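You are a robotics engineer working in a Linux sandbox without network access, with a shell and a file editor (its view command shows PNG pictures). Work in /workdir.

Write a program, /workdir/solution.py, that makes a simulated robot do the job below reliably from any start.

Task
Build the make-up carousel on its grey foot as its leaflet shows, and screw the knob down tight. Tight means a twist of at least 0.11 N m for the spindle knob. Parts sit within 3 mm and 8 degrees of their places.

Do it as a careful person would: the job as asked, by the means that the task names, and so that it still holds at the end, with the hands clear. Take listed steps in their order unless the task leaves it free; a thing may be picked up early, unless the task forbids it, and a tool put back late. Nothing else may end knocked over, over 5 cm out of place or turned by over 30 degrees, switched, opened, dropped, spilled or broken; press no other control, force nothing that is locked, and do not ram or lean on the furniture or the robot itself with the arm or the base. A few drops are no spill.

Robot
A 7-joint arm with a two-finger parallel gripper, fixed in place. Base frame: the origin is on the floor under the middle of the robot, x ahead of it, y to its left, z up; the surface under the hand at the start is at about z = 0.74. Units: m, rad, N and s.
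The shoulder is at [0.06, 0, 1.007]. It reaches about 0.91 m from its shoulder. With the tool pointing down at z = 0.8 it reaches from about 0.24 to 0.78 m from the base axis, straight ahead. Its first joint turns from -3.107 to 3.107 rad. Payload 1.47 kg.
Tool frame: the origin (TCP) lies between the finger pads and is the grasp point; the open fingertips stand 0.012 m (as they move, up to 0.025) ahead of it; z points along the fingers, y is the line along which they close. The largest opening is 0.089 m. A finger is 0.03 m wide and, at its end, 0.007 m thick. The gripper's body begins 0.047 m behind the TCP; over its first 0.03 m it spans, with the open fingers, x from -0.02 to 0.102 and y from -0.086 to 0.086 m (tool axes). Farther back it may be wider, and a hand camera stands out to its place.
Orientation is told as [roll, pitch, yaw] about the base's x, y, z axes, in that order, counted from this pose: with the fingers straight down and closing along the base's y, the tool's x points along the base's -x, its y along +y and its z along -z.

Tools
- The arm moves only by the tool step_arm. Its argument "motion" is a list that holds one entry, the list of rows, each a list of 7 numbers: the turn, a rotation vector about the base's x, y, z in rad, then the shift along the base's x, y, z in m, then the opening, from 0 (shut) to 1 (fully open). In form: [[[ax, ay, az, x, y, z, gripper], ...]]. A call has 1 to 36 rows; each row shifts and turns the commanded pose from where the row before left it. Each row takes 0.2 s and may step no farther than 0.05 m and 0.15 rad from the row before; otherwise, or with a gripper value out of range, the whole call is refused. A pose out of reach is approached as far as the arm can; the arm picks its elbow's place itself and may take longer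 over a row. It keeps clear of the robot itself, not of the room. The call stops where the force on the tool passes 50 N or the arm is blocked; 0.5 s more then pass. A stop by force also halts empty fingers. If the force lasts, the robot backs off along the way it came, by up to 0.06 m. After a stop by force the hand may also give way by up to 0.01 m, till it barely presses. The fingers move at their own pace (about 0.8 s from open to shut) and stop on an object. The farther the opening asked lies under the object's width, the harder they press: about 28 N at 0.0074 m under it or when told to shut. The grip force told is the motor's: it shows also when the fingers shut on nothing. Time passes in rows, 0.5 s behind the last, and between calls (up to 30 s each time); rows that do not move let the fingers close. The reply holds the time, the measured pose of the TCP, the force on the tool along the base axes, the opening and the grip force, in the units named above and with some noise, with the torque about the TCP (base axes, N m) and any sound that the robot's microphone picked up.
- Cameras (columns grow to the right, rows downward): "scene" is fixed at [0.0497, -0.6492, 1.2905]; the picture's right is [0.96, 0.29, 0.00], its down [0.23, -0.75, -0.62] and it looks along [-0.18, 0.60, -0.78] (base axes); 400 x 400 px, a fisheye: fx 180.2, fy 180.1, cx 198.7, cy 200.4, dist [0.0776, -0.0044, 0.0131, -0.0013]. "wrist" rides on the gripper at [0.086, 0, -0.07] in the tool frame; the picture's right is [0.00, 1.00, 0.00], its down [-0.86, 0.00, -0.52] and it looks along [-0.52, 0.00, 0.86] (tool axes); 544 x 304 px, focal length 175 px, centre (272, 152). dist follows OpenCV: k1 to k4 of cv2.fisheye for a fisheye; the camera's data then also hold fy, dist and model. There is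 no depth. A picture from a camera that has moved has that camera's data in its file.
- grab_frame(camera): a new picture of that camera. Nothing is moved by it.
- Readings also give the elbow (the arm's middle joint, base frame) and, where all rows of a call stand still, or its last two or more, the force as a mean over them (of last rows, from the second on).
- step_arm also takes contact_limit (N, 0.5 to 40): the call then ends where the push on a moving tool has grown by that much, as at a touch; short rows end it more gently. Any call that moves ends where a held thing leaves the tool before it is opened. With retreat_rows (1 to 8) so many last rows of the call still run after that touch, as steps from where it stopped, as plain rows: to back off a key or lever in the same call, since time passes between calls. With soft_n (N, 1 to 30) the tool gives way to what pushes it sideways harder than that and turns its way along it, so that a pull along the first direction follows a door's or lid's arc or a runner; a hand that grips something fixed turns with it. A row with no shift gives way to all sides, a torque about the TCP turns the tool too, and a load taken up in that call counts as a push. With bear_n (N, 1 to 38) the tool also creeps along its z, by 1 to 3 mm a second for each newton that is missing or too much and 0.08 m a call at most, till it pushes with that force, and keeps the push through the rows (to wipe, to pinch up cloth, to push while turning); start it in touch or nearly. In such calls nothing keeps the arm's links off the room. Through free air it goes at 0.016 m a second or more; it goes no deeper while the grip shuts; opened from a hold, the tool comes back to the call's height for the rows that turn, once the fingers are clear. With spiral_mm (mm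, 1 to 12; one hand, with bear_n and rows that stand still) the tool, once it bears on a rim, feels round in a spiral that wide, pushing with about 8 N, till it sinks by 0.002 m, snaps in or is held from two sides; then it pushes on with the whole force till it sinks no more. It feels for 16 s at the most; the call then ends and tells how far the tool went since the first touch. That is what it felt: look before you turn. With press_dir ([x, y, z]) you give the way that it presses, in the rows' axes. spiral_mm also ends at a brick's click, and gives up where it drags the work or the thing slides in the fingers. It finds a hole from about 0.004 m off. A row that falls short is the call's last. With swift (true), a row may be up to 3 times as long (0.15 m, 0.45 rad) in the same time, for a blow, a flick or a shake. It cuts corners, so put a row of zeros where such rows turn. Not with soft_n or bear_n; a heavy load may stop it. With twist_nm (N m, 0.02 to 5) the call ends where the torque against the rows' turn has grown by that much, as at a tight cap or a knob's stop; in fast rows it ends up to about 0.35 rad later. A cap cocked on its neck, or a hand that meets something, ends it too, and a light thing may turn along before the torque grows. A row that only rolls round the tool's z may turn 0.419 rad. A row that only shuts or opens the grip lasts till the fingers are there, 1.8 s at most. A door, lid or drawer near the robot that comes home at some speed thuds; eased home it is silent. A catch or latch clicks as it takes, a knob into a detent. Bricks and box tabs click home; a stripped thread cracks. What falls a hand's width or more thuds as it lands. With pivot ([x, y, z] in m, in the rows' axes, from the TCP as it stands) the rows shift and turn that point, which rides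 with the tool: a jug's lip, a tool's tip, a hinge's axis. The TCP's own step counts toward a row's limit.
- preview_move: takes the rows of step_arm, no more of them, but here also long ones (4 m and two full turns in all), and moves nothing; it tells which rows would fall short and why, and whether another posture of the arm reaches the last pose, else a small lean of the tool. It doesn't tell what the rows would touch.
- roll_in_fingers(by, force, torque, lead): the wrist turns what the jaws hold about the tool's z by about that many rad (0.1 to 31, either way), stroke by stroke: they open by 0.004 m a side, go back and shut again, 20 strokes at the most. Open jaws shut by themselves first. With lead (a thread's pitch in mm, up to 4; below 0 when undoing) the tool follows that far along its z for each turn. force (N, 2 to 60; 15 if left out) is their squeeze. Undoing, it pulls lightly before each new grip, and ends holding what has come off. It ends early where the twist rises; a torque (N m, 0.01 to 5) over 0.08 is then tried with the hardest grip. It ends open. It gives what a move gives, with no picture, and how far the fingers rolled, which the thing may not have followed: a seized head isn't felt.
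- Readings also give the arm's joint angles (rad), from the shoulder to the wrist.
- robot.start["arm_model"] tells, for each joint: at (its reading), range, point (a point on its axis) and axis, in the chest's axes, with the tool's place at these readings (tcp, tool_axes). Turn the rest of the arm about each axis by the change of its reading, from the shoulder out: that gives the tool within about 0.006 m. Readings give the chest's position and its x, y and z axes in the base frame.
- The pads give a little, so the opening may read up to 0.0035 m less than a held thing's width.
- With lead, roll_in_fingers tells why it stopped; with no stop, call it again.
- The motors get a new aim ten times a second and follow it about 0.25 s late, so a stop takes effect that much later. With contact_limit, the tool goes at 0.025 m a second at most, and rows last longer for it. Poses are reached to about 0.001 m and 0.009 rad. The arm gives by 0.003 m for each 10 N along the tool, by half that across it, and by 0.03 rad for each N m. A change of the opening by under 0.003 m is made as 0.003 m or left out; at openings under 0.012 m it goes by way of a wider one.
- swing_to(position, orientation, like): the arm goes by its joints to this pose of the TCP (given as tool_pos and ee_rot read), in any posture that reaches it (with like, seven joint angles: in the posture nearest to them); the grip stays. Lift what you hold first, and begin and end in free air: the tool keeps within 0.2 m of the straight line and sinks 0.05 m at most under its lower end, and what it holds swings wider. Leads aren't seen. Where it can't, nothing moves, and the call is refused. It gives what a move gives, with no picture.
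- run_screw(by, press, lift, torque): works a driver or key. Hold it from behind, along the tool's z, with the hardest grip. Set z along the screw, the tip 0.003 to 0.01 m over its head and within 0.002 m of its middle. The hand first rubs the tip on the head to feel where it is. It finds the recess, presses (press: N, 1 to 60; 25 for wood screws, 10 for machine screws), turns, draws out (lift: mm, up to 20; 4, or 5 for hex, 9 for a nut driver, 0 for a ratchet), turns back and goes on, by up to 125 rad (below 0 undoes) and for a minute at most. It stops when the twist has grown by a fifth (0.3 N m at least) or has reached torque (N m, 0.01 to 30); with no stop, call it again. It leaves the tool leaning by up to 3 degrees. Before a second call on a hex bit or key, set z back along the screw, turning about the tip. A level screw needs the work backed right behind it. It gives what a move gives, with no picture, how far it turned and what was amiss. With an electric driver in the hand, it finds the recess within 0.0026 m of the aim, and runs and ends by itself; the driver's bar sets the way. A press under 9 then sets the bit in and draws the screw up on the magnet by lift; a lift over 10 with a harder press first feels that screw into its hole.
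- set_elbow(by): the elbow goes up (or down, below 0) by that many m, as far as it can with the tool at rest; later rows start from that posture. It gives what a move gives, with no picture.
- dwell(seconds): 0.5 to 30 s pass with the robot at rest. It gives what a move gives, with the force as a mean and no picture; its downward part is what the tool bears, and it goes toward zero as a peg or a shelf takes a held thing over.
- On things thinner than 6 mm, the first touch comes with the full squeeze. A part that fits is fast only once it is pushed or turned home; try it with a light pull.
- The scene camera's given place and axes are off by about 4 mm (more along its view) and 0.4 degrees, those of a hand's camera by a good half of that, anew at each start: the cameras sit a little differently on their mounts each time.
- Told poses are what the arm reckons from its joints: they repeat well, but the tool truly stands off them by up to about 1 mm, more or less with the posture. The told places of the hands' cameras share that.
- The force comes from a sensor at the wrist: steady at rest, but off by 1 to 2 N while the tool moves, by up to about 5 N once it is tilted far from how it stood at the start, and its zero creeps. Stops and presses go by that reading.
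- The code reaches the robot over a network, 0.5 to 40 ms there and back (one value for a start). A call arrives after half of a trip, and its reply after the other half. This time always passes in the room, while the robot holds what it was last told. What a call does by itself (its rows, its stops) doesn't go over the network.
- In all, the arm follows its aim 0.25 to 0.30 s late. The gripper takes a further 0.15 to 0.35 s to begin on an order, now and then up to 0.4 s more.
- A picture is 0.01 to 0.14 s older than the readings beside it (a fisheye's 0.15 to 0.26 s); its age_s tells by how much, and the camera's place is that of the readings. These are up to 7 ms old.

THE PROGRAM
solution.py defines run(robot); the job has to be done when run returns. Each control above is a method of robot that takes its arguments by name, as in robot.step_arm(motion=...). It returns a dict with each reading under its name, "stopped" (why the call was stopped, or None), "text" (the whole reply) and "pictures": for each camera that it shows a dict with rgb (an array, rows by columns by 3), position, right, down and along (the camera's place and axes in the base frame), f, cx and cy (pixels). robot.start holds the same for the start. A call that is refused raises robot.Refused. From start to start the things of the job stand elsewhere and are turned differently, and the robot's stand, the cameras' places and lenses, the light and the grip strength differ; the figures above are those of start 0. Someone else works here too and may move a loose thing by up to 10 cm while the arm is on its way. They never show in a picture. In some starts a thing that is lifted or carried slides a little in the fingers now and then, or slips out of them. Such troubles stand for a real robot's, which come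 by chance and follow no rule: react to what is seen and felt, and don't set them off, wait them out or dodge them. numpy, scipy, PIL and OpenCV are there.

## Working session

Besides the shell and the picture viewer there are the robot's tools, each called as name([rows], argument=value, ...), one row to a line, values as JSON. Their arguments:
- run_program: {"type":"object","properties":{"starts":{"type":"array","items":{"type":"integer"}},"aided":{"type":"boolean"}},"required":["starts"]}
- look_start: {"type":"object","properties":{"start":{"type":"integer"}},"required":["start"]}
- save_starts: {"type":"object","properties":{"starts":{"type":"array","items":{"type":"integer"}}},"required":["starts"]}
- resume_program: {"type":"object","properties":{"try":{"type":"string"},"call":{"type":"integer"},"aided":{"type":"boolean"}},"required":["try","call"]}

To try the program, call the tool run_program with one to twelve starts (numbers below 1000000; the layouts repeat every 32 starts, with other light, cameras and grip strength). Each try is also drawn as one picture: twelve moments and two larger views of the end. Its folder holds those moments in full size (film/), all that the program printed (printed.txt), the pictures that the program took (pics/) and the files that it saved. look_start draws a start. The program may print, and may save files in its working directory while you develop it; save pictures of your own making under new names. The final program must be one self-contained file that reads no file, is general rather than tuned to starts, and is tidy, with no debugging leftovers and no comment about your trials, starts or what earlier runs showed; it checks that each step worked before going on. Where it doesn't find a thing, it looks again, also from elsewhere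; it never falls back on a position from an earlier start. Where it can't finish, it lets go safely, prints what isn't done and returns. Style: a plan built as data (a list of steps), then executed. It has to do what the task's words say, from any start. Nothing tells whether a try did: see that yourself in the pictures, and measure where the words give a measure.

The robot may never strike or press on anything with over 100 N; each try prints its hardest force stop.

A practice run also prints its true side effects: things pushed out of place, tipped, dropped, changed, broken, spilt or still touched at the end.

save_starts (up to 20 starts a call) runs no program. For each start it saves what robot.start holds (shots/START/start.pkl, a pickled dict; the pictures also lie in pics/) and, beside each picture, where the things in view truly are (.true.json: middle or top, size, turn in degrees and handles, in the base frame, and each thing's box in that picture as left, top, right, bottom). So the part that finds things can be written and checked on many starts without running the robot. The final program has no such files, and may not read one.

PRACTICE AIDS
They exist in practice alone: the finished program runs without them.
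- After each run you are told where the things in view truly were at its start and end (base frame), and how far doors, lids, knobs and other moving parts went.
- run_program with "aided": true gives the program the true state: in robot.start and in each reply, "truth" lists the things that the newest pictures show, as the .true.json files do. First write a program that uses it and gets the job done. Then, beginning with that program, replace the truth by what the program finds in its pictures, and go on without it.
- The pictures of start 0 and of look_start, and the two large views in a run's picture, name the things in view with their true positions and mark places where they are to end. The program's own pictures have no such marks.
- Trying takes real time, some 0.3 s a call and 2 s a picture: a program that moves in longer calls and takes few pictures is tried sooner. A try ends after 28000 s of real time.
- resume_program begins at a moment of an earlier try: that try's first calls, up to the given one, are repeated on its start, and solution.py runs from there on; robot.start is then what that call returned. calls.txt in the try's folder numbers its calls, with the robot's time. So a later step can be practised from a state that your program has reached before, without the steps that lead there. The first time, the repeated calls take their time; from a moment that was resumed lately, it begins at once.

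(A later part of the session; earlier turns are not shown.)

View /workdir/v/all0.png

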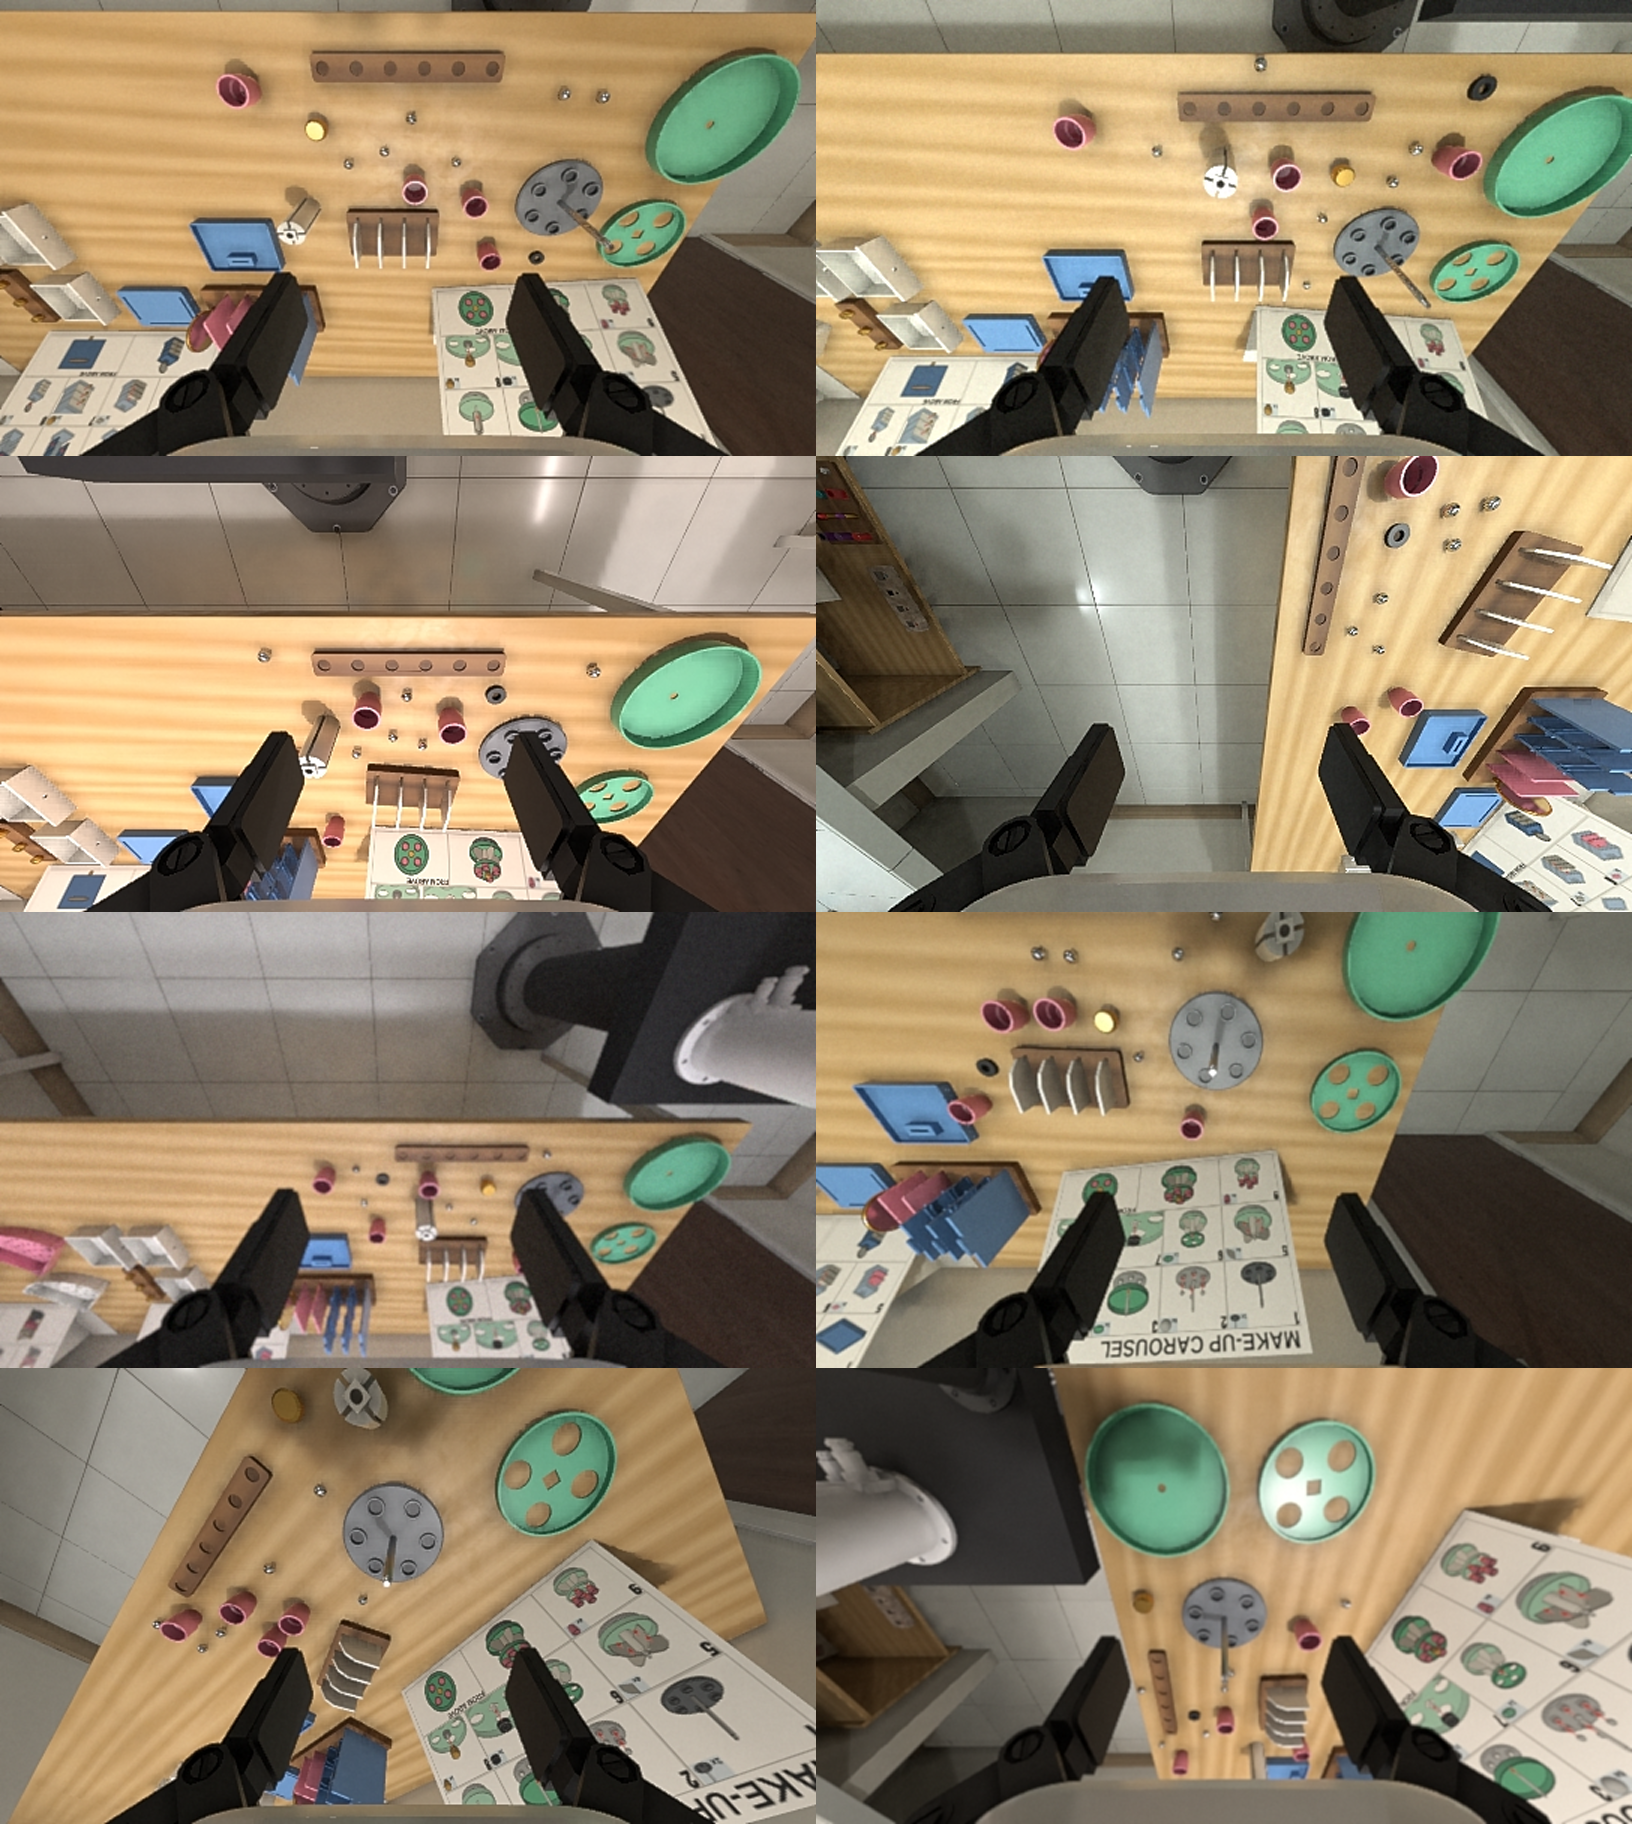

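View /workdir/v/all2.png

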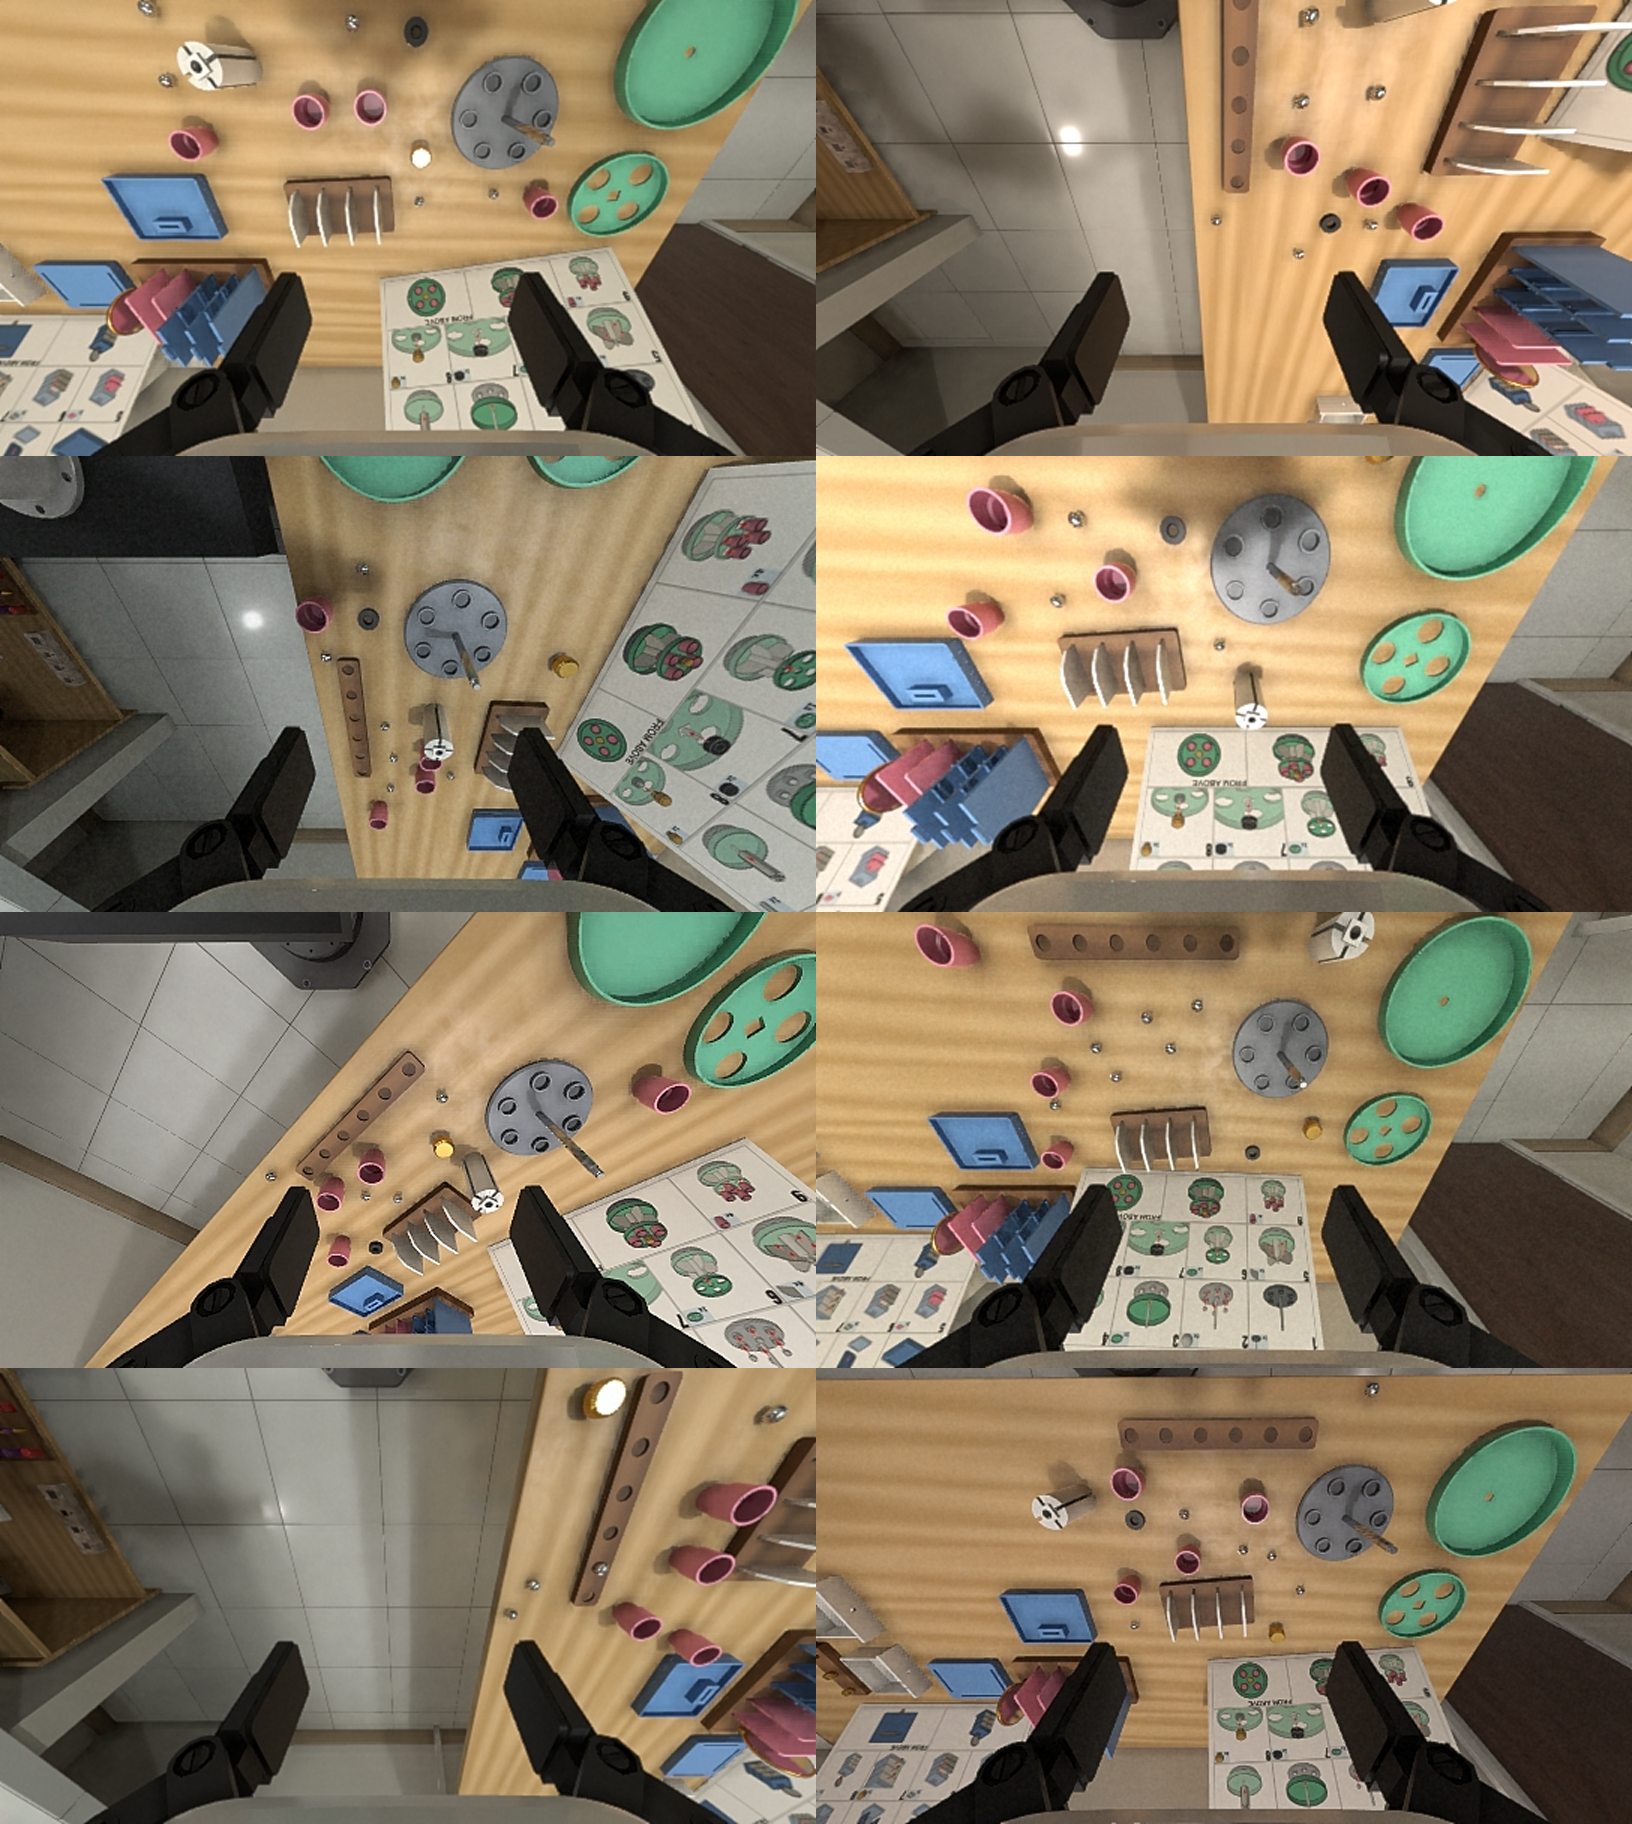

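```bash
cd /workdir; python3 -c "
import json,pickle,numpy as np
for s in range(32):
    T={}
    for c in ['wrist','scene']:
        for t in json.load(open(f'shots/{s}/pics/000_{c}.true.json'))['things']:
            T[(t['name'],tuple(t['centre']))]=t
    st=pickle.load(open(f'shots/{s}/start.pkl','rb'))
    by={}
    for (n,c),t in T.items(): by.setdefault(n,[]).append(c)
    f=lambda n: ' '.join('(%.2f %.2f)'%(c[0],c[1]) for c in by.get(n,[]))
    r=[np.hypot(c[0]-0.06,c[1]) for (n,c) in T]
    sc=st['pictures']['scene']
    print(s,np.round(st['tool_pos'],2),'foot',f('carousel foot'),'dish',f('turntable dish'),'deck',f('cup deck'),'r %.2f %.2f'%(min(r),max(r)),'z',sorted(set(t['foot_top_z'][0] for t in T.values()))[:3],'cam',np.round(sc['position'],2),sc['rgb'].shape[:2],sc.get('model'),st['pictures']['wrist']['rgb'].shape[:2],st['pictures']['wrist']['f'])
"
```

```text
0 [ 0.34 -0.37  1.08] foot (0.45 -0.11) dish (0.33 0.07) deck (0.52 0.05) r 0.25 0.68 z [0.74, 0.745] cam [ 0.05 -0.65  1.29] (400, 400) fisheye (304, 544) 174.6
1 [ 0.3  -0.39  1.05] foot (0.48 -0.12) dish (0.33 0.08) deck (0.54 0.07) r 0.27 0.62 z [0.74, 0.745] cam [0.22 0.65 1.29] (400, 400) fisheye (304, 544) 174.6
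2 [0.29 0.23 0.99] foot (0.52 0.42) dish (0.41 0.61) deck (0.64 0.61) r 0.29 0.84 z [0.74, 0.745] cam [0.05 0.65 1.45] (400, 400) fisheye (304, 544) 174.6
3 [0.4  0.16 1.06] foot (0.17 0.51) dish (-0.05 0.38) deck (-0.04 0.57) r 0.30 0.70 z [0.74, 0.745] cam [0.05 0.5  1.45] (400, 400) fisheye (304, 544) 174.6
4 [ 0.07 -0.47  1.09] foot (0.38 -0.17) dish (0.31 0.05) deck (0.52 0.04) r 0.25 0.68 z [0.74, 0.745] cam [ 0.22 -0.65  1.29] (400, 400) fisheye (304, 544) 174.6
5 [ 0.43 -0.16  1.09] foot (0.43 -0.17) dish (0.31 0.07) deck (0.51 0.05) r 0.26 0.74 z [0.74, 0.745] cam [ 0.05 -0.5   1.45] (400, 400) fisheye (304, 544) 174.6
6 [0.42 0.33 1.03] foot (0.45 0.31) dish (0.20 0.39) deck (0.37 0.51) r 0.37 0.71 z [0.74, 0.745] cam [ 0.05 -0.5   1.45] (400, 400) fisheye (304, 544) 174.6
7 [0.05 0.43 1.02] foot (0.22 0.43) dish (0.02 0.35) deck (0.02 0.55) r 0.33 0.80 z [0.74, 0.745] cam [ 0.4  -0.5   1.45] (400, 400) fisheye (304, 544) 174.6
8 [-0.    0.38  1.  ] foot (0.28 0.59) dish (0.05 0.67) deck (0.20 0.80) r 0.50 0.81 z [0.74, 0.745] cam [0.4  0.65 1.45] (400, 400) fisheye (304, 544) 174.6
9 [0.41 0.08 1.05] foot (0.23 0.51) dish (0.02 0.38) deck (0.03 0.56) r 0.36 0.76 z [0.74, 0.745] cam [0.05 0.65 1.45] (400, 400) fisheye (304, 544) 174.6
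10 [0.23 0.48 1.02] foot (0.17 0.54) dish (-0.02 0.44) deck (-0.03 0.64) r 0.42 0.83 z [0.74, 0.745] cam [0.4  0.5  1.29] (400, 400) fisheye (304, 544) 174.6
11 [0.23 0.43 1.01] foot (0.33 0.53) dish (0.13 0.61) deck (0.26 0.77) r 0.47 0.79 z [0.74, 0.745] cam [0.22 0.65 1.45] (400, 400) fisheye (304, 544) 174.6
12 [-0.07  0.35  1.06] foot (0.13 0.46) dish (-0.08 0.39) deck (-0.06 0.61) r 0.30 0.71 z [0.737, 0.74, 0.745] cam [0.22 0.5  1.45] (400, 400) fisheye (304, 544) 174.6
13 [0.25 0.33 1.05] foot (0.27 0.55) dish (0.06 0.59) deck (0.21 0.73) r 0.43 0.74 z [0.74, 0.745] cam [0.4  0.5  1.45] (400, 400) fisheye (304, 544) 174.6
14 [ 0.22 -0.44  1.04] foot (0.38 -0.16) dish (0.31 0.05) deck (0.53 0.05) r 0.18 0.70 z [0.74, 0.745] cam [0.4  0.65 1.45] (400, 400) fisheye (304, 544) 174.6
15 [ 0.46 -0.28  0.99] foot (0.41 -0.12) dish (0.32 0.13) deck (0.53 0.09) r 0.29 0.63 z [0.74, 0.745] cam [0.4  0.5  1.29] (400, 400) fisheye (304, 544) 174.6
16 [ 0.44 -0.31  1.05] foot (0.41 -0.18) dish (0.34 0.04) deck (0.52 0.02) r 0.28 0.70 z [0.74, 0.745] cam [ 0.4  -0.65  1.29] (400, 400) fisheye (304, 544) 174.6
17 [0.39 0.29 0.99] foot (0.12 0.47) dish (-0.08 0.37) deck (-0.08 0.57) r 0.40 0.69 z [0.74, 0.745] cam [ 0.4  -0.5   1.45] (400, 400) fisheye (304, 544) 174.6
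18 [0.21 0.4  1.02] foot (0.26 0.46) dish (0.03 0.38) deck (0.03 0.57) r 0.33 0.73 z [0.74, 0.745] cam [0.4  0.65 1.45] (400, 400) fisheye (304, 544) 174.6
19 [ 0.44 -0.25  1.01] foot (0.40 -0.19) dish (0.33 0.02) deck (0.52 0.02) r 0.27 0.68 z [0.74, 0.745] cam [ 0.22 -0.5   1.29] (400, 400) fisheye (304, 544) 174.6
20 [0.29 0.29 1.  ] foot (0.36 0.46) dish (0.14 0.52) deck (0.25 0.68) r 0.41 0.71 z [0.74, 0.745] cam [ 0.22 -0.5   1.45] (400, 400) fisheye (304, 544) 174.6
21 [ 0.38 -0.21  1.08] foot (0.39 -0.13) dish (0.32 0.08) deck (0.52 0.07) r 0.22 0.71 z [0.74, 0.745] cam [0.22 0.5  1.45] (400, 400) fisheye (304, 544) 174.6
22 [0.45 0.12 0.98] foot (0.22 0.49) dish (0.02 0.38) deck (0.04 0.58) r 0.38 0.78 z [0.74, 0.745, 0.746] cam [0.05 0.65 1.45] (400, 400) fisheye (304, 544) 174.6
23 [0.4  0.29 1.07] foot (0.41 0.47) dish (0.39 0.67) deck (0.57 0.64) r 0.34 0.82 z [0.74, 0.745] cam [0.05 0.5  1.45] (400, 400) fisheye (304, 544) 174.6
24 [ 0.46 -0.    1.02] foot (0.45 -0.18) dish (0.32 0.03) deck (0.52 0.05) r 0.25 0.74 z [0.74, 0.745] cam [0.22 0.5  1.29] (400, 400) fisheye (304, 544) 174.6
25 [0.48 0.23 0.99] foot (0.17 0.46) dish (-0.03 0.37) deck (-0.02 0.56) r 0.33 0.83 z [0.74, 0.745] cam [0.05 0.65 1.29] (400, 400) fisheye (304, 544) 174.6
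26 [ 0.17 -0.45  0.99] foot (0.42 -0.18) dish (0.33 0.04) deck (0.53 0.04) r 0.27 0.73 z [0.74, 0.745] cam [ 0.4  -0.65  1.29] (400, 400) fisheye (304, 544) 174.6
27 [0.23 0.32 1.01] foot (0.22 0.56) dish (0.01 0.41) deck (0.04 0.61) r 0.35 0.88 z [0.74, 0.745] cam [0.05 0.5  1.29] (400, 400) fisheye (304, 544) 174.6
28 [0.34 0.35 1.06] foot (0.17 0.52) dish (-0.03 0.44) deck (-0.04 0.63) r 0.39 0.76 z [0.74, 0.745] cam [0.4  0.65 1.45] (400, 400) fisheye (304, 544) 174.6
29 [0.43 0.24 1.08] foot (0.54 0.16) dish (0.33 0.25) deck (0.47 0.38) r 0.37 0.83 z [0.74, 0.745] cam [0.05 0.5  1.29] (400, 400) fisheye (304, 544) 174.6
30 [0.41 0.28 1.05] foot (0.21 0.45) dish (-0.02 0.39) deck (0.02 0.57) r 0.33 0.79 z [0.736, 0.74, 0.745] cam [0.05 0.5  1.29] (400, 400) fisheye (304, 544) 174.6
31 [0.21 0.32 1.07] foot (0.28 0.47) dish (0.08 0.34) deck (0.11 0.55) r 0.34 0.86 z [0.74, 0.745] cam [0.4  0.5  1.29] (400, 400) fisheye (304, 544) 174.6
```

```bash
cd /workdir; cat > lib0.py <<'EOF'
import numpy as np, pickle
from scipy.spatial.transform import Rotation as Rot
R0 = np.diag([-1.0, 1.0, -1.0])
CAM_P = np.array([0.086, 0, -0.07])
def rot_of(r): return Rot.from_euler('xyz', r['ee_rot']).as_matrix() @ R0
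def ori(yaw=0, pitch=0, roll=0):
    return (Rot.from_euler('z', yaw) * Rot.from_euler('y', pitch) * Rot.from_euler('x', roll)).as_matrix() @ R0
class Arm:
    def __init__(s, robot):
        s.r = robot; s.last = robot.start; s.g = 1.0; s.shots = []
        s.p = np.array(s.last['tool_pos']); s.R = rot_of(s.last)
    def go(s, p, R=None, g=None, step=0.045, **kw):
        R = s.R if R is None else R
        s.g = s.g if g is None else g
        d = np.array(p) - s.p; w = Rot.from_matrix(R @ s.R.T).as_rotvec()
        n = int(max(1, np.ceil(np.linalg.norm(d) / step), np.ceil(np.linalg.norm(w) / 0.14)))
        rows = [list(w / n) + list(d / n) + [s.g]] * n
        while rows:
            s.last = s.r.step_arm(motion=[rows[:36]], **kw); rows = rows[36:]
            if s.last['stopped']: break
        s.p = np.array(p, float); s.R = R
        print('go', np.round(p, 4), s.last['tool_pos'], s.last['ee_rot'], s.last['stopped'], list(s.last.get('pictures', {})), s.last['clock'])
        return s.last
    def shot(s, cam='wrist'):
        r = s.r.grab_frame(camera=cam); s.shots.append(r['pictures'][cam]); return r
    def save(s, name='shots.pkl'):
        pickle.dump(s.shots, open(name, 'wb'))
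EOF
cat lib0.py > solution.py; cat >> solution.py <<'EOF'
def run(robot):
    a = Arm(robot)
    print([m for m in dir(robot) if not m.startswith('_')])
    r = a.go([0.50, -0.13, 1.08], ori(0, -0.1)); print(r['text']); print(r.keys())
    r = a.shot(); print(r['text']); print(r.keys())
    for p, pit in [([0.62, -0.13, 1.02], -0.6), ([0.66, -0.03, 1.04], -0.7), ([0.66, -0.22, 1.04], -0.7), ([0.66, -0.22, 0.96], -0.5), ([0.66, -0.03, 0.96], -0.5)]:
        a.go(p, ori(0, pit)); a.shot()
    a.save()
EOF
```

```text
(no output)
```

run_program(starts=[0], aided=true)

```text
start 0: the program ran to its end; ended at 10 s after 12 calls; force stops 0; side effects: none; picture: runs/004_start0/film.png
truly, at the start (base frame, m): carousel foot middle [0.451, -0.114, 0.812], turned -179.0 degrees; turntable dish middle [0.329, 0.072, 0.752], turned -173.0 degrees; grooved column middle [0.469, -0.54, 0.785], turned 91.0 degrees; dish divider middle [0.515, -0.335, 0.775], turned -180.0 degrees; dish divider middle [0.515, -0.375, 0.775], turned -180.0 degrees; dish divider middle [0.515, -0.415, 0.775], turned -180.0 degrees; dish divider middle [0.515, -0.455, 0.775], turned -180.0 degrees; cup deck middle [0.519, 0.053, 0.748], turned -92.0 degrees; brush cup middle [0.445, -0.262, 0.762], turned -164.0 degrees; brush cup middle [0.286, -0.587, 0.762], turned 48.0 degrees; brush cup middle [0.554, -0.221, 0.762], turned 180.0 degrees; brush cup middle [0.421, -0.358, 0.762], turned -134.0 degrees; bearing ball middle [0.294, -0.1, 0.748], turned -92.0 degrees; bearing ball middle [0.389, -0.462, 0.748], turned -108.0 degrees; bearing ball middle [0.29, -0.155, 0.748], turned -34.0 degrees; bearing ball middle [0.368, -0.405, 0.748], turned 172.0 degrees
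truly, at the end (base frame, m): carousel foot middle [0.451, -0.114, 0.812], turned -179.0 degrees; turntable dish middle [0.329, 0.072, 0.752], turned -173.0 degrees; grooved column middle [0.469, -0.54, 0.785], turned 91.0 degrees; dish divider middle [0.515, -0.335, 0.775], turned -180.0 degrees; dish divider middle [0.515, -0.375, 0.775], turned -180.0 degrees; dish divider middle [0.515, -0.415, 0.775], turned -180.0 degrees; dish divider middle [0.515, -0.455, 0.775], turned -180.0 degrees; cup deck middle [0.519, 0.053, 0.748], turned -92.0 degrees; brush cup middle [0.445, -0.262, 0.762], turned -164.0 degrees; brush cup middle [0.286, -0.587, 0.762], turned 48.0 degrees; brush cup middle [0.554, -0.221, 0.762], turned 180.0 degrees; brush cup middle [0.421, -0.358, 0.762], turned -134.0 degrees; bearing ball middle [0.389, -0.462, 0.748], turned -108.0 degrees; spindle collar middle [0.574, -0.119, 0.745], turned -163.0 degrees; spindle knob middle [0.335, -0.499, 0.753], turned -25.0 degrees; carousel leaflet middle [0.736, -0.101, 0.873], turned -86.0 degrees
['Refused', 'start']
go [ 0.5  -0.13  1.08] [0.5006, -0.1302, 1.0796] [-0.004, -0.1, -0.003] None [] 1.9
clock: 1.9
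tool_pos: [0.5006, -0.1302, 1.0796]
ee_rot: [-0.004, -0.1, -0.003]
wrist_force: [-0.2, -0.1, 0.2]
torque: [0.01, -0.04, 0.0]
opening: 0.0888
finger_force: 0.1
joint angles: [-0.627, -0.154, 0.3, 1.899, 0.077, 1.295, 2.798]
elbow: [0.0728, 0.0099, 1.3039]
joints allow a turn about the tool's z of: [0.175, -5.934]
chest position: [-0.0, 0.0001, 1.007]
chest axes: [[1.0, 0.0, 0.0], [0.0, 1.0, 0.0], [0.0, 0.0, 1.0]]
dict_keys(['stopped', 'text', 'clock', 'tool_pos', 'ee_rot', 'wrist_force', 'torque', 'opening', 'finger_force', 'joint angles', 'elbow', "joints allow a turn about the tool's z of", 'chest position', 'chest axes', 'truth', 'pictures'])
taken
dict_keys(['stopped', 'text', 'taken', 'truth', 'pictures'])
go [ 0.62 -0.13  1.02] [0.6198, -0.1305, 1.0204] [0.003, -0.597, -0.002] None [] 3.5
go [ 0.66 -0.03  1.04] [0.6595, -0.0311, 1.0405] [-0.005, -0.702, 0.003] None [] 4.6
go [ 0.66 -0.22  1.04] [0.6604, -0.2205, 1.0404] [-0.002, -0.701, 0.005] None [] 6.2
go [ 0.66 -0.22  0.96] [0.6601, -0.2208, 0.9614] [0.0, -0.504, 0.001] None [] 7.2
go [ 0.66 -0.03  0.96] [0.6603, -0.0314, 0.9599] [0.0, -0.504, 0.001] None [] 9.5
```

```bash
cd /workdir; ls -R runs/004_start0 | head -60; cat runs/004_start0/calls.txt; python3 -c "
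import pickle,cv2,numpy as np
S=pickle.load(open('runs/004_start0/shots.pkl','rb'))
ims=[cv2.resize(s['rgb'][::-1,::-1,::-1],None,fx=1.6,fy=1.6,interpolation=cv2.INTER_CUBIC) for s in S]
cv2.imwrite('v/a.png',np.vstack([np.hstack(ims[i:i+2]) for i in range(0,6,2)]))
"
```

```text
runs/004_start0:
calls.txt
film
film.png
pics
printed.txt
shots.pkl
solution.py

runs/004_start0/film:
00_0s.png
01_0s.png
02_0s.png
03_6s.png
04_6s.png
05_6s.png
06_6s.png
07_6s.png
08_6s.png
09_10s.png
10_10s.png
11_10s.png

runs/004_start0/pics:
000_scene.json
000_scene.png
000_wrist.json
000_wrist.png
002_wrist.json
002_wrist.png
004_wrist.json
004_wrist.png
006_wrist.json
006_wrist.png
009_wrist.json
009_wrist.png
011_wrist.json
011_wrist.png
013_wrist.json
013_wrist.png
1 1.9 s step_arm
2 2.0 s grab_frame
3 3.5 s step_arm
4 3.5 s grab_frame
5 4.6 s step_arm
6 4.6 s grab_frame
7 6.2 s step_arm
8 6.2 s grab_frame
9 7.2 s step_arm
10 7.2 s grab_frame
11 9.5 s step_arm
12 9.5 s grab_frame
```

View /workdir/v/a.png

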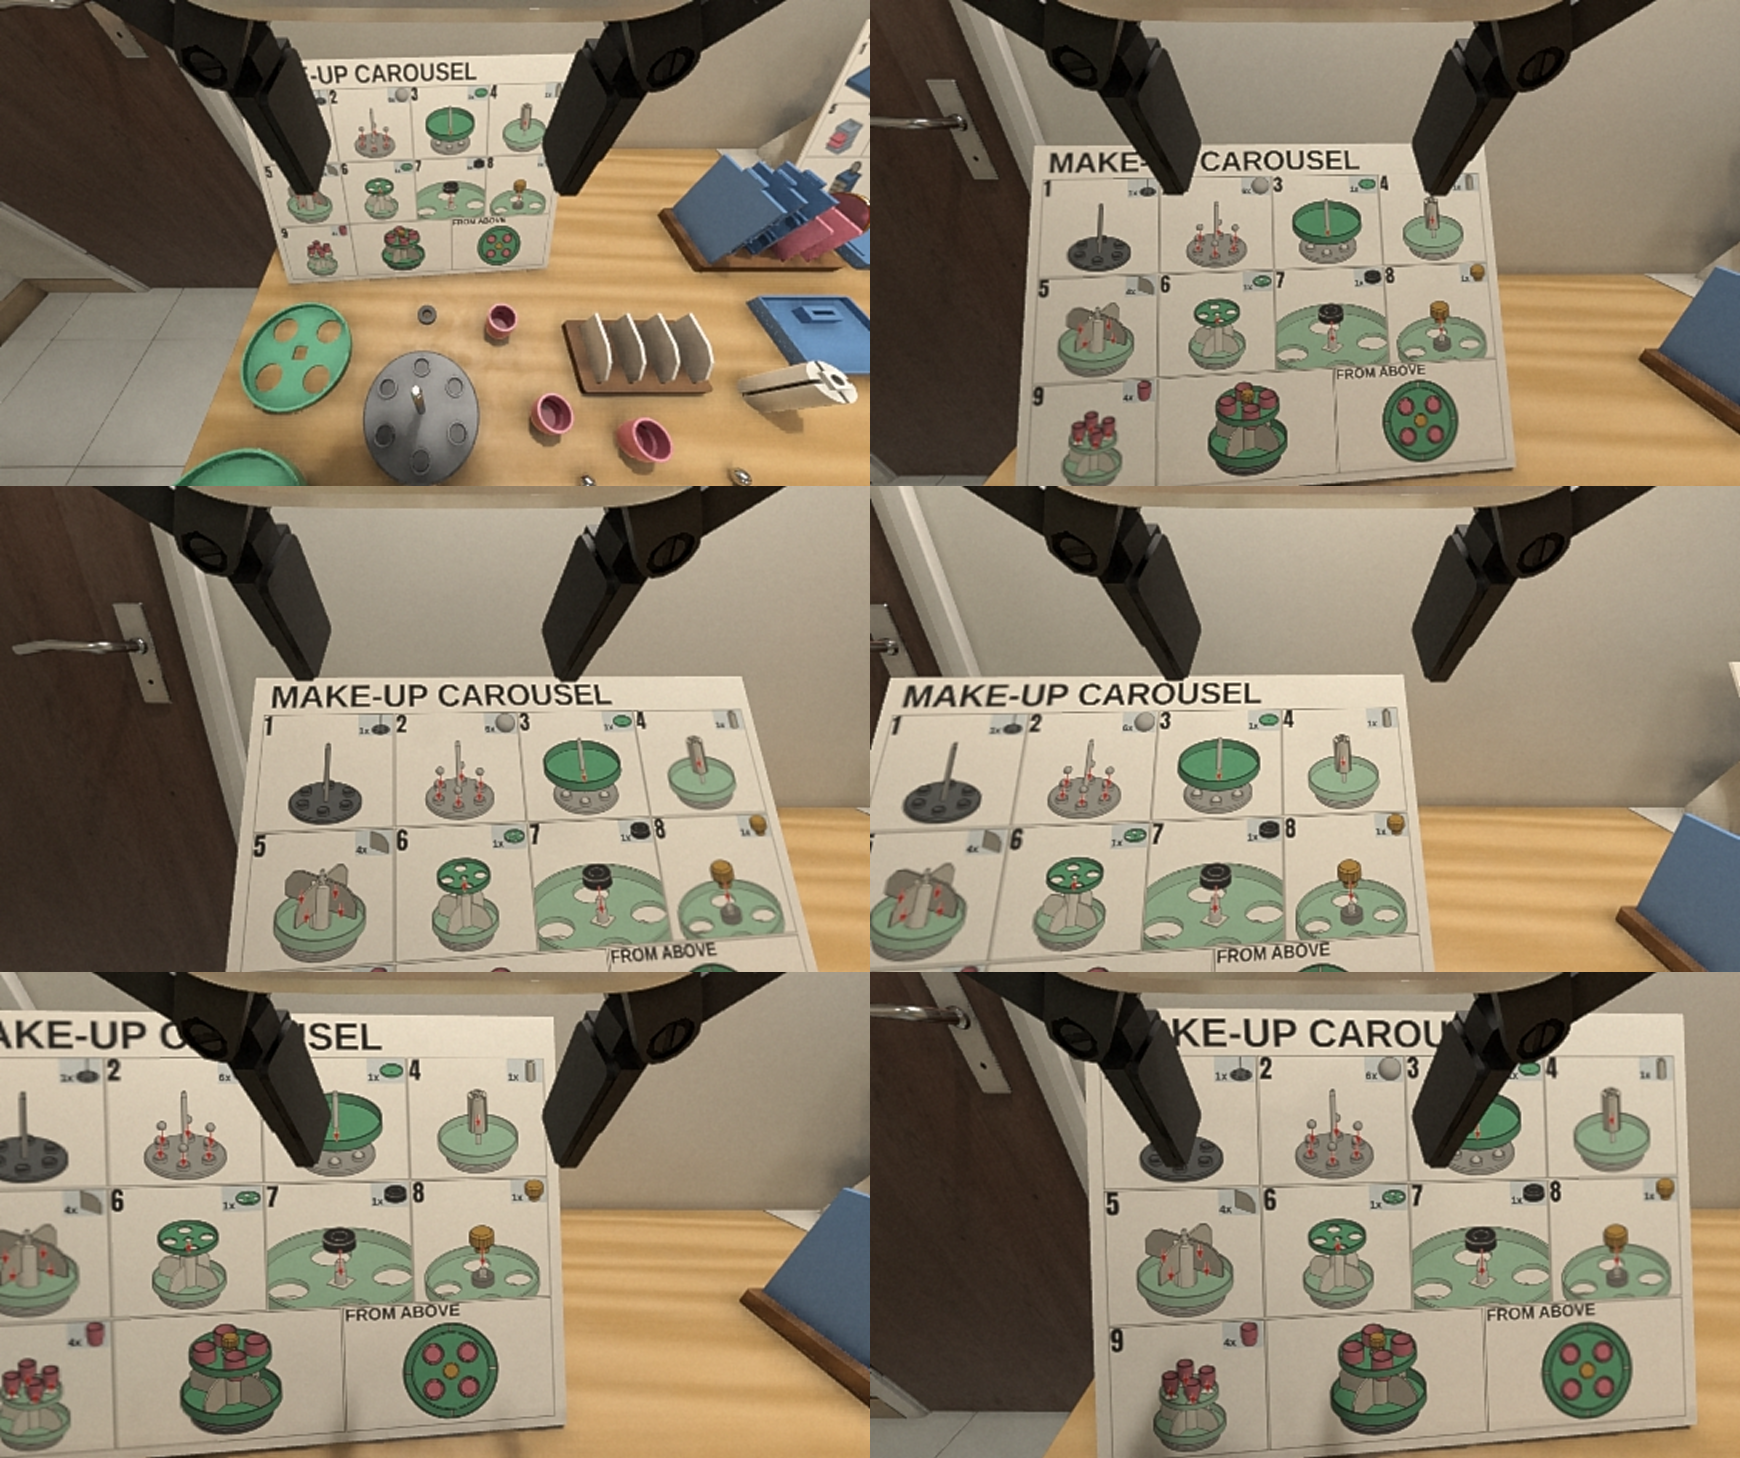

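View /workdir/runs/004_start0/film.png

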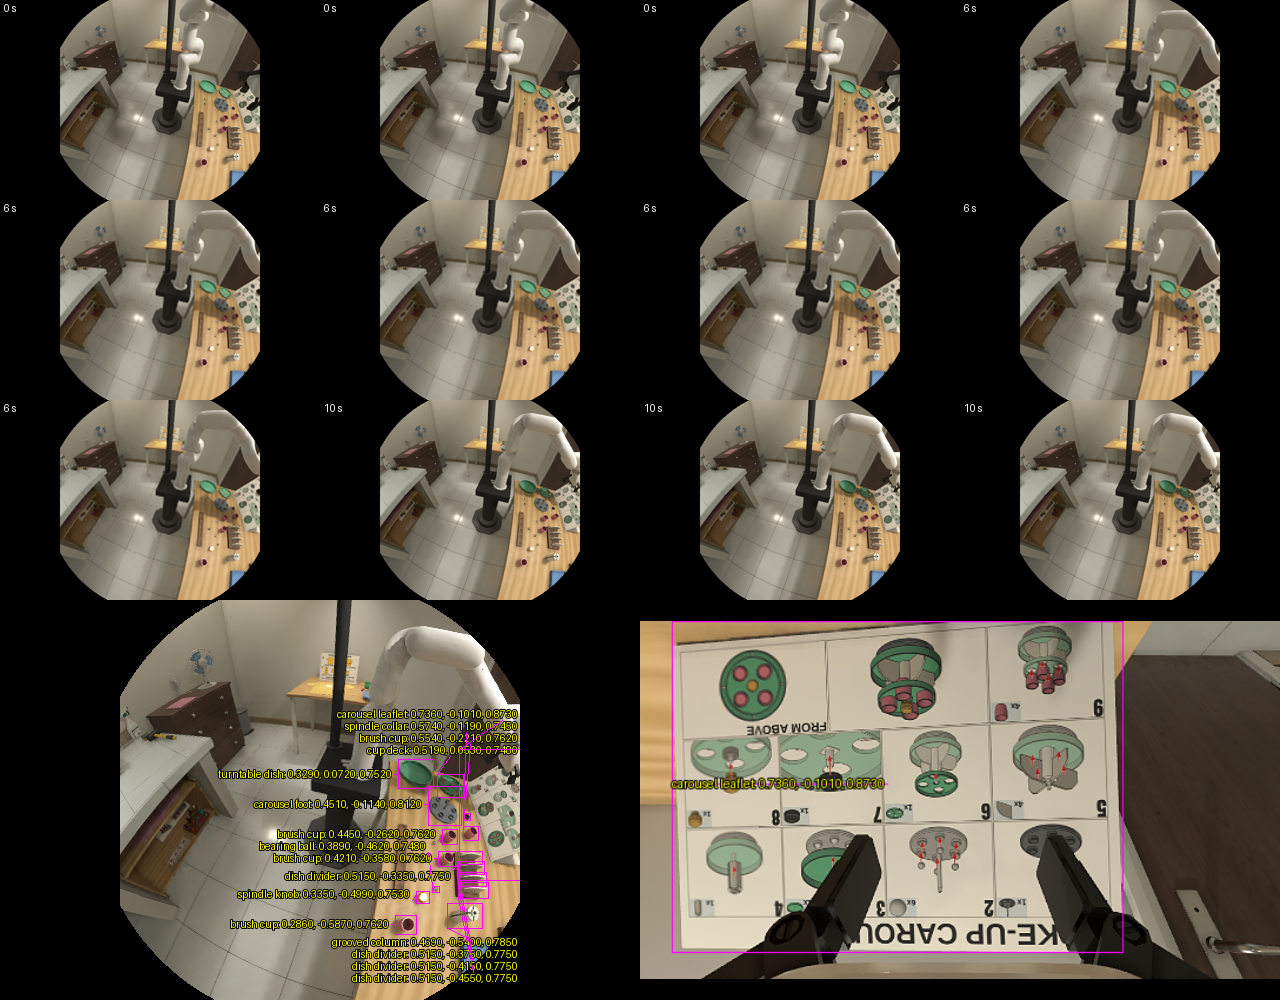

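```bash
cd /workdir; cat >> lib0.py <<'EOF'
def view_pose(T, d, yaw, elev, off=0.2):
    """camera at distance d from T, looking along heading yaw, elev below horizontal; target off rad above the picture centre"""
    T = np.array(T, float)
    u = np.array([np.cos(yaw) * np.cos(elev), np.sin(yaw) * np.cos(elev), -np.sin(elev)])
    C = T - d * u
    axis_el = elev - off
    pitch = -(np.radians(58.77) - axis_el)
    R = ori(yaw, pitch)
    return C - R @ CAM_P, R
EOF
cat lib0.py > solution.py; cat >> solution.py <<'EOF'
def run(robot):
    a = Arm(robot); D = np.radians
    def see(T, d, yaw, el, off=0.2):
        p, R = view_pose(T, d, D(yaw), D(el), off)
        a.go([a.p[0], a.p[1], 1.0], a.R); a.go([p[0], p[1], 1.0], R); a.go(p, R); a.shot()
    see([0.469, -0.54, 0.80], 0.13, 0, 35)
    see([0.469, -0.54, 0.83], 0.10, 0, 80, 0.35)
    see([0.469, -0.54, 0.80], 0.13, 45, 40)
    see([0.515, -0.455, 0.775], 0.15, 75, 45)
    see([0.515, -0.40, 0.79], 0.12, 0, 80, 0.3)
    see([0.515, -0.40, 0.78], 0.14, 0, 35)
    see([0.335, -0.499, 0.753], 0.12, 30, 35, 0.4)
    see([0.421, -0.358, 0.762], 0.12, 20, 35, 0.4)
    see([0.421, -0.358, 0.762], 0.12, 20, 85, 0.35)
    see([0.451, -0.114, 0.80], 0.19, 30, 35, 0.2)
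    see([0.451, -0.114, 0.884], 0.10, 30, 35, 0.3)
    see([0.451, -0.114, 0.75], 0.20, 20, 75, 0.3)
    see([0.519, 0.053, 0.748], 0.14, 40, 80, 0.3)
    see([0.519, 0.053, 0.748], 0.16, 40, 35, 0.3)
    see([0.329, 0.072, 0.752], 0.16, 60, 80, 0.3)
    see([0.329, 0.072, 0.752], 0.18, 80, 35, 0.3)
    see([0.574, -0.119, 0.745], 0.11, 60, 70, 0.45)
    a.save()
EOF
```

```text
(no output)
```

run_program(starts=[0])

```text
start 0: the program ran to its end; ended at 83 s after 68 calls; force stops 1, the hardest at 201 N; side effects: none; picture: runs/005_start0/film.png
truly, at the start (base frame, m): carousel foot middle [0.451, -0.114, 0.812], turned -179.0 degrees; turntable dish middle [0.329, 0.072, 0.752], turned -173.0 degrees; grooved column middle [0.469, -0.54, 0.785], turned 91.0 degrees; dish divider middle [0.515, -0.335, 0.775], turned -180.0 degrees; dish divider middle [0.515, -0.375, 0.775], turned -180.0 degrees; dish divider middle [0.515, -0.415, 0.775], turned -180.0 degrees; dish divider middle [0.515, -0.455, 0.775], turned -180.0 degrees; cup deck middle [0.519, 0.053, 0.748], turned -92.0 degrees; brush cup middle [0.445, -0.262, 0.762], turned -164.0 degrees; brush cup middle [0.286, -0.587, 0.762], turned 48.0 degrees; brush cup middle [0.554, -0.221, 0.762], turned 180.0 degrees; brush cup middle [0.421, -0.358, 0.762], turned -134.0 degrees; bearing ball middle [0.294, -0.1, 0.748], turned -92.0 degrees; bearing ball middle [0.389, -0.462, 0.748], turned -108.0 degrees; bearing ball middle [0.29, -0.155, 0.748], turned -34.0 degrees; bearing ball middle [0.368, -0.405, 0.748], turned 172.0 degrees
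truly, at the end (base frame, m): carousel foot middle [0.451, -0.114, 0.812], turned -179.0 degrees; turntable dish middle [0.329, 0.072, 0.752], turned -173.0 degrees; grooved column middle [0.469, -0.54, 0.785], turned 91.0 degrees; dish divider middle [0.515, -0.335, 0.775], turned -180.0 degrees; dish divider middle [0.515, -0.375, 0.775], turned -180.0 degrees; dish divider middle [0.515, -0.415, 0.775], turned -180.0 degrees; dish divider middle [0.515, -0.455, 0.775], turned -180.0 degrees; cup deck middle [0.519, 0.053, 0.748], turned -92.0 degrees; brush cup middle [0.445, -0.262, 0.762], turned -164.0 degrees; brush cup middle [0.286, -0.587, 0.762], turned 48.0 degrees; brush cup middle [0.554, -0.221, 0.762], turned 180.0 degrees; brush cup middle [0.421, -0.357, 0.762], turned -132.0 degrees; bearing ball middle [0.389, -0.462, 0.748], turned -108.0 degrees; spindle collar middle [0.574, -0.119, 0.745], turned -163.0 degrees; spindle knob middle [0.335, -0.499, 0.753], turned -25.0 degrees; carousel leaflet middle [0.736, -0.101, 0.873], turned -86.0 degrees
, -0.475] None [] 41.0
go [ 0.4844 -0.3349  1.    ] [0.4388, -0.4032, 0.9974] [-0.27, -0.143, -0.126] None [] 43.1
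go [ 0.4844 -0.3349  0.8027] [0.4418, -0.4027, 0.8047] [-0.264, -0.145, -0.126] None [] 44.6
go [ 0.4844 -0.3349  1.    ] [0.4386, -0.4026, 0.9976] [-0.267, -0.138, -0.128] None [] 46.2
go [ 0.412  -0.1365  1.    ] [0.3665, -0.204, 0.9972] [0.159, -0.759, -0.147] None [] 47.9
go [ 0.412  -0.1365  0.9014] [0.3658, -0.2049, 0.8984] [0.161, -0.756, -0.147] None [] 49.2
go [ 0.412  -0.1365  1.    ] [0.3657, -0.2043, 0.9976] [0.157, -0.754, -0.148] None [] 50.4
go [ 0.476  -0.0995  1.    ] [0.4301, -0.1673, 0.9979] [0.246, -0.827, -0.21] None [] 51.3
go [ 0.476  -0.0995  0.9449] [0.4303, -0.1674, 0.9422] [0.25, -0.829, -0.211] None [] 52.2
go [ 0.476  -0.0995  1.    ] [0.4297, -0.1676, 0.998] [0.246, -0.831, -0.211] None [] 53.2
go [ 0.4843 -0.1019  1.    ] [0.4389, -0.1703, 0.9977] [-0.211, -0.25, -0.138] None [] 55.1
go [ 0.4843 -0.1019  0.8746] [0.4392, -0.1703, 0.8998] [-0.202, -0.243, -0.14] stopped in row 3: the force on the tool passed its limit at 201 N (the readings are from after the stop); the commanded pose is now the measured one [] 56.4
go [ 0.4843 -0.1019  1.    ] [0.4383, -0.1706, 1.0253] [-0.207, -0.244, -0.14] None [] 57.5
go [0.5623 0.0893 1.    ] [0.5174, 0.0211, 1.0255] [-0.253, -0.164, 0.218] None [] 59.1
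go [0.5623 0.0893 0.81  ] [0.5165, 0.0209, 0.835] [-0.251, -0.164, 0.218] None [] 60.8
go [0.5623 0.0893 1.    ] [0.5167, 0.0203, 1.0255] [-0.251, -0.167, 0.22] None [] 62.3
go [0.5035 0.04   1.    ] [0.4581, -0.0291, 1.0256] [0.253, -0.829, -0.038] None [] 64.4
go [0.5035 0.04   0.8433] [0.4589, -0.0287, 0.869] [0.251, -0.829, -0.037] None [] 65.8
go [0.5035 0.04   1.    ] [0.4585, -0.0288, 1.025] [0.25, -0.827, -0.035] None [] 67.3
go [0.3555 0.118  1.    ] [0.3113, 0.0497, 1.0257] [-0.251, -0.162, 0.567] None [] 70.0
go [0.3555 0.118  0.8337] [0.3104, 0.0497, 0.8593] [-0.251, -0.16, 0.567] None [] 71.6
go [0.3555 0.118  1.    ] [0.3107, 0.0492, 1.0252] [-0.25, -0.164, 0.567] None [] 73.0
go [0.3226 0.0359 1.    ] [0.2777, -0.0325, 1.0253] [0.253, -0.827, 0.656] None [] 74.9
go [0.3226 0.0359 0.8588] [0.2777, -0.0317, 0.8842] [0.26, -0.832, 0.656] None [] 76.2
go [0.3226 0.0359 1.    ] [0.2779, -0.0317, 1.0253] [0.253, -0.824, 0.658] None [] 77.6
go [ 0.6056 -0.0643  1.    ] [0.56, -0.1329, 1.0252] [-0.086, -0.455, 0.52] None [] 80.3
go [ 0.6056 -0.0643  0.8022] [0.5608, -0.1328, 0.8272] [-0.086, -0.455, 0.52] None [] 82.6
```

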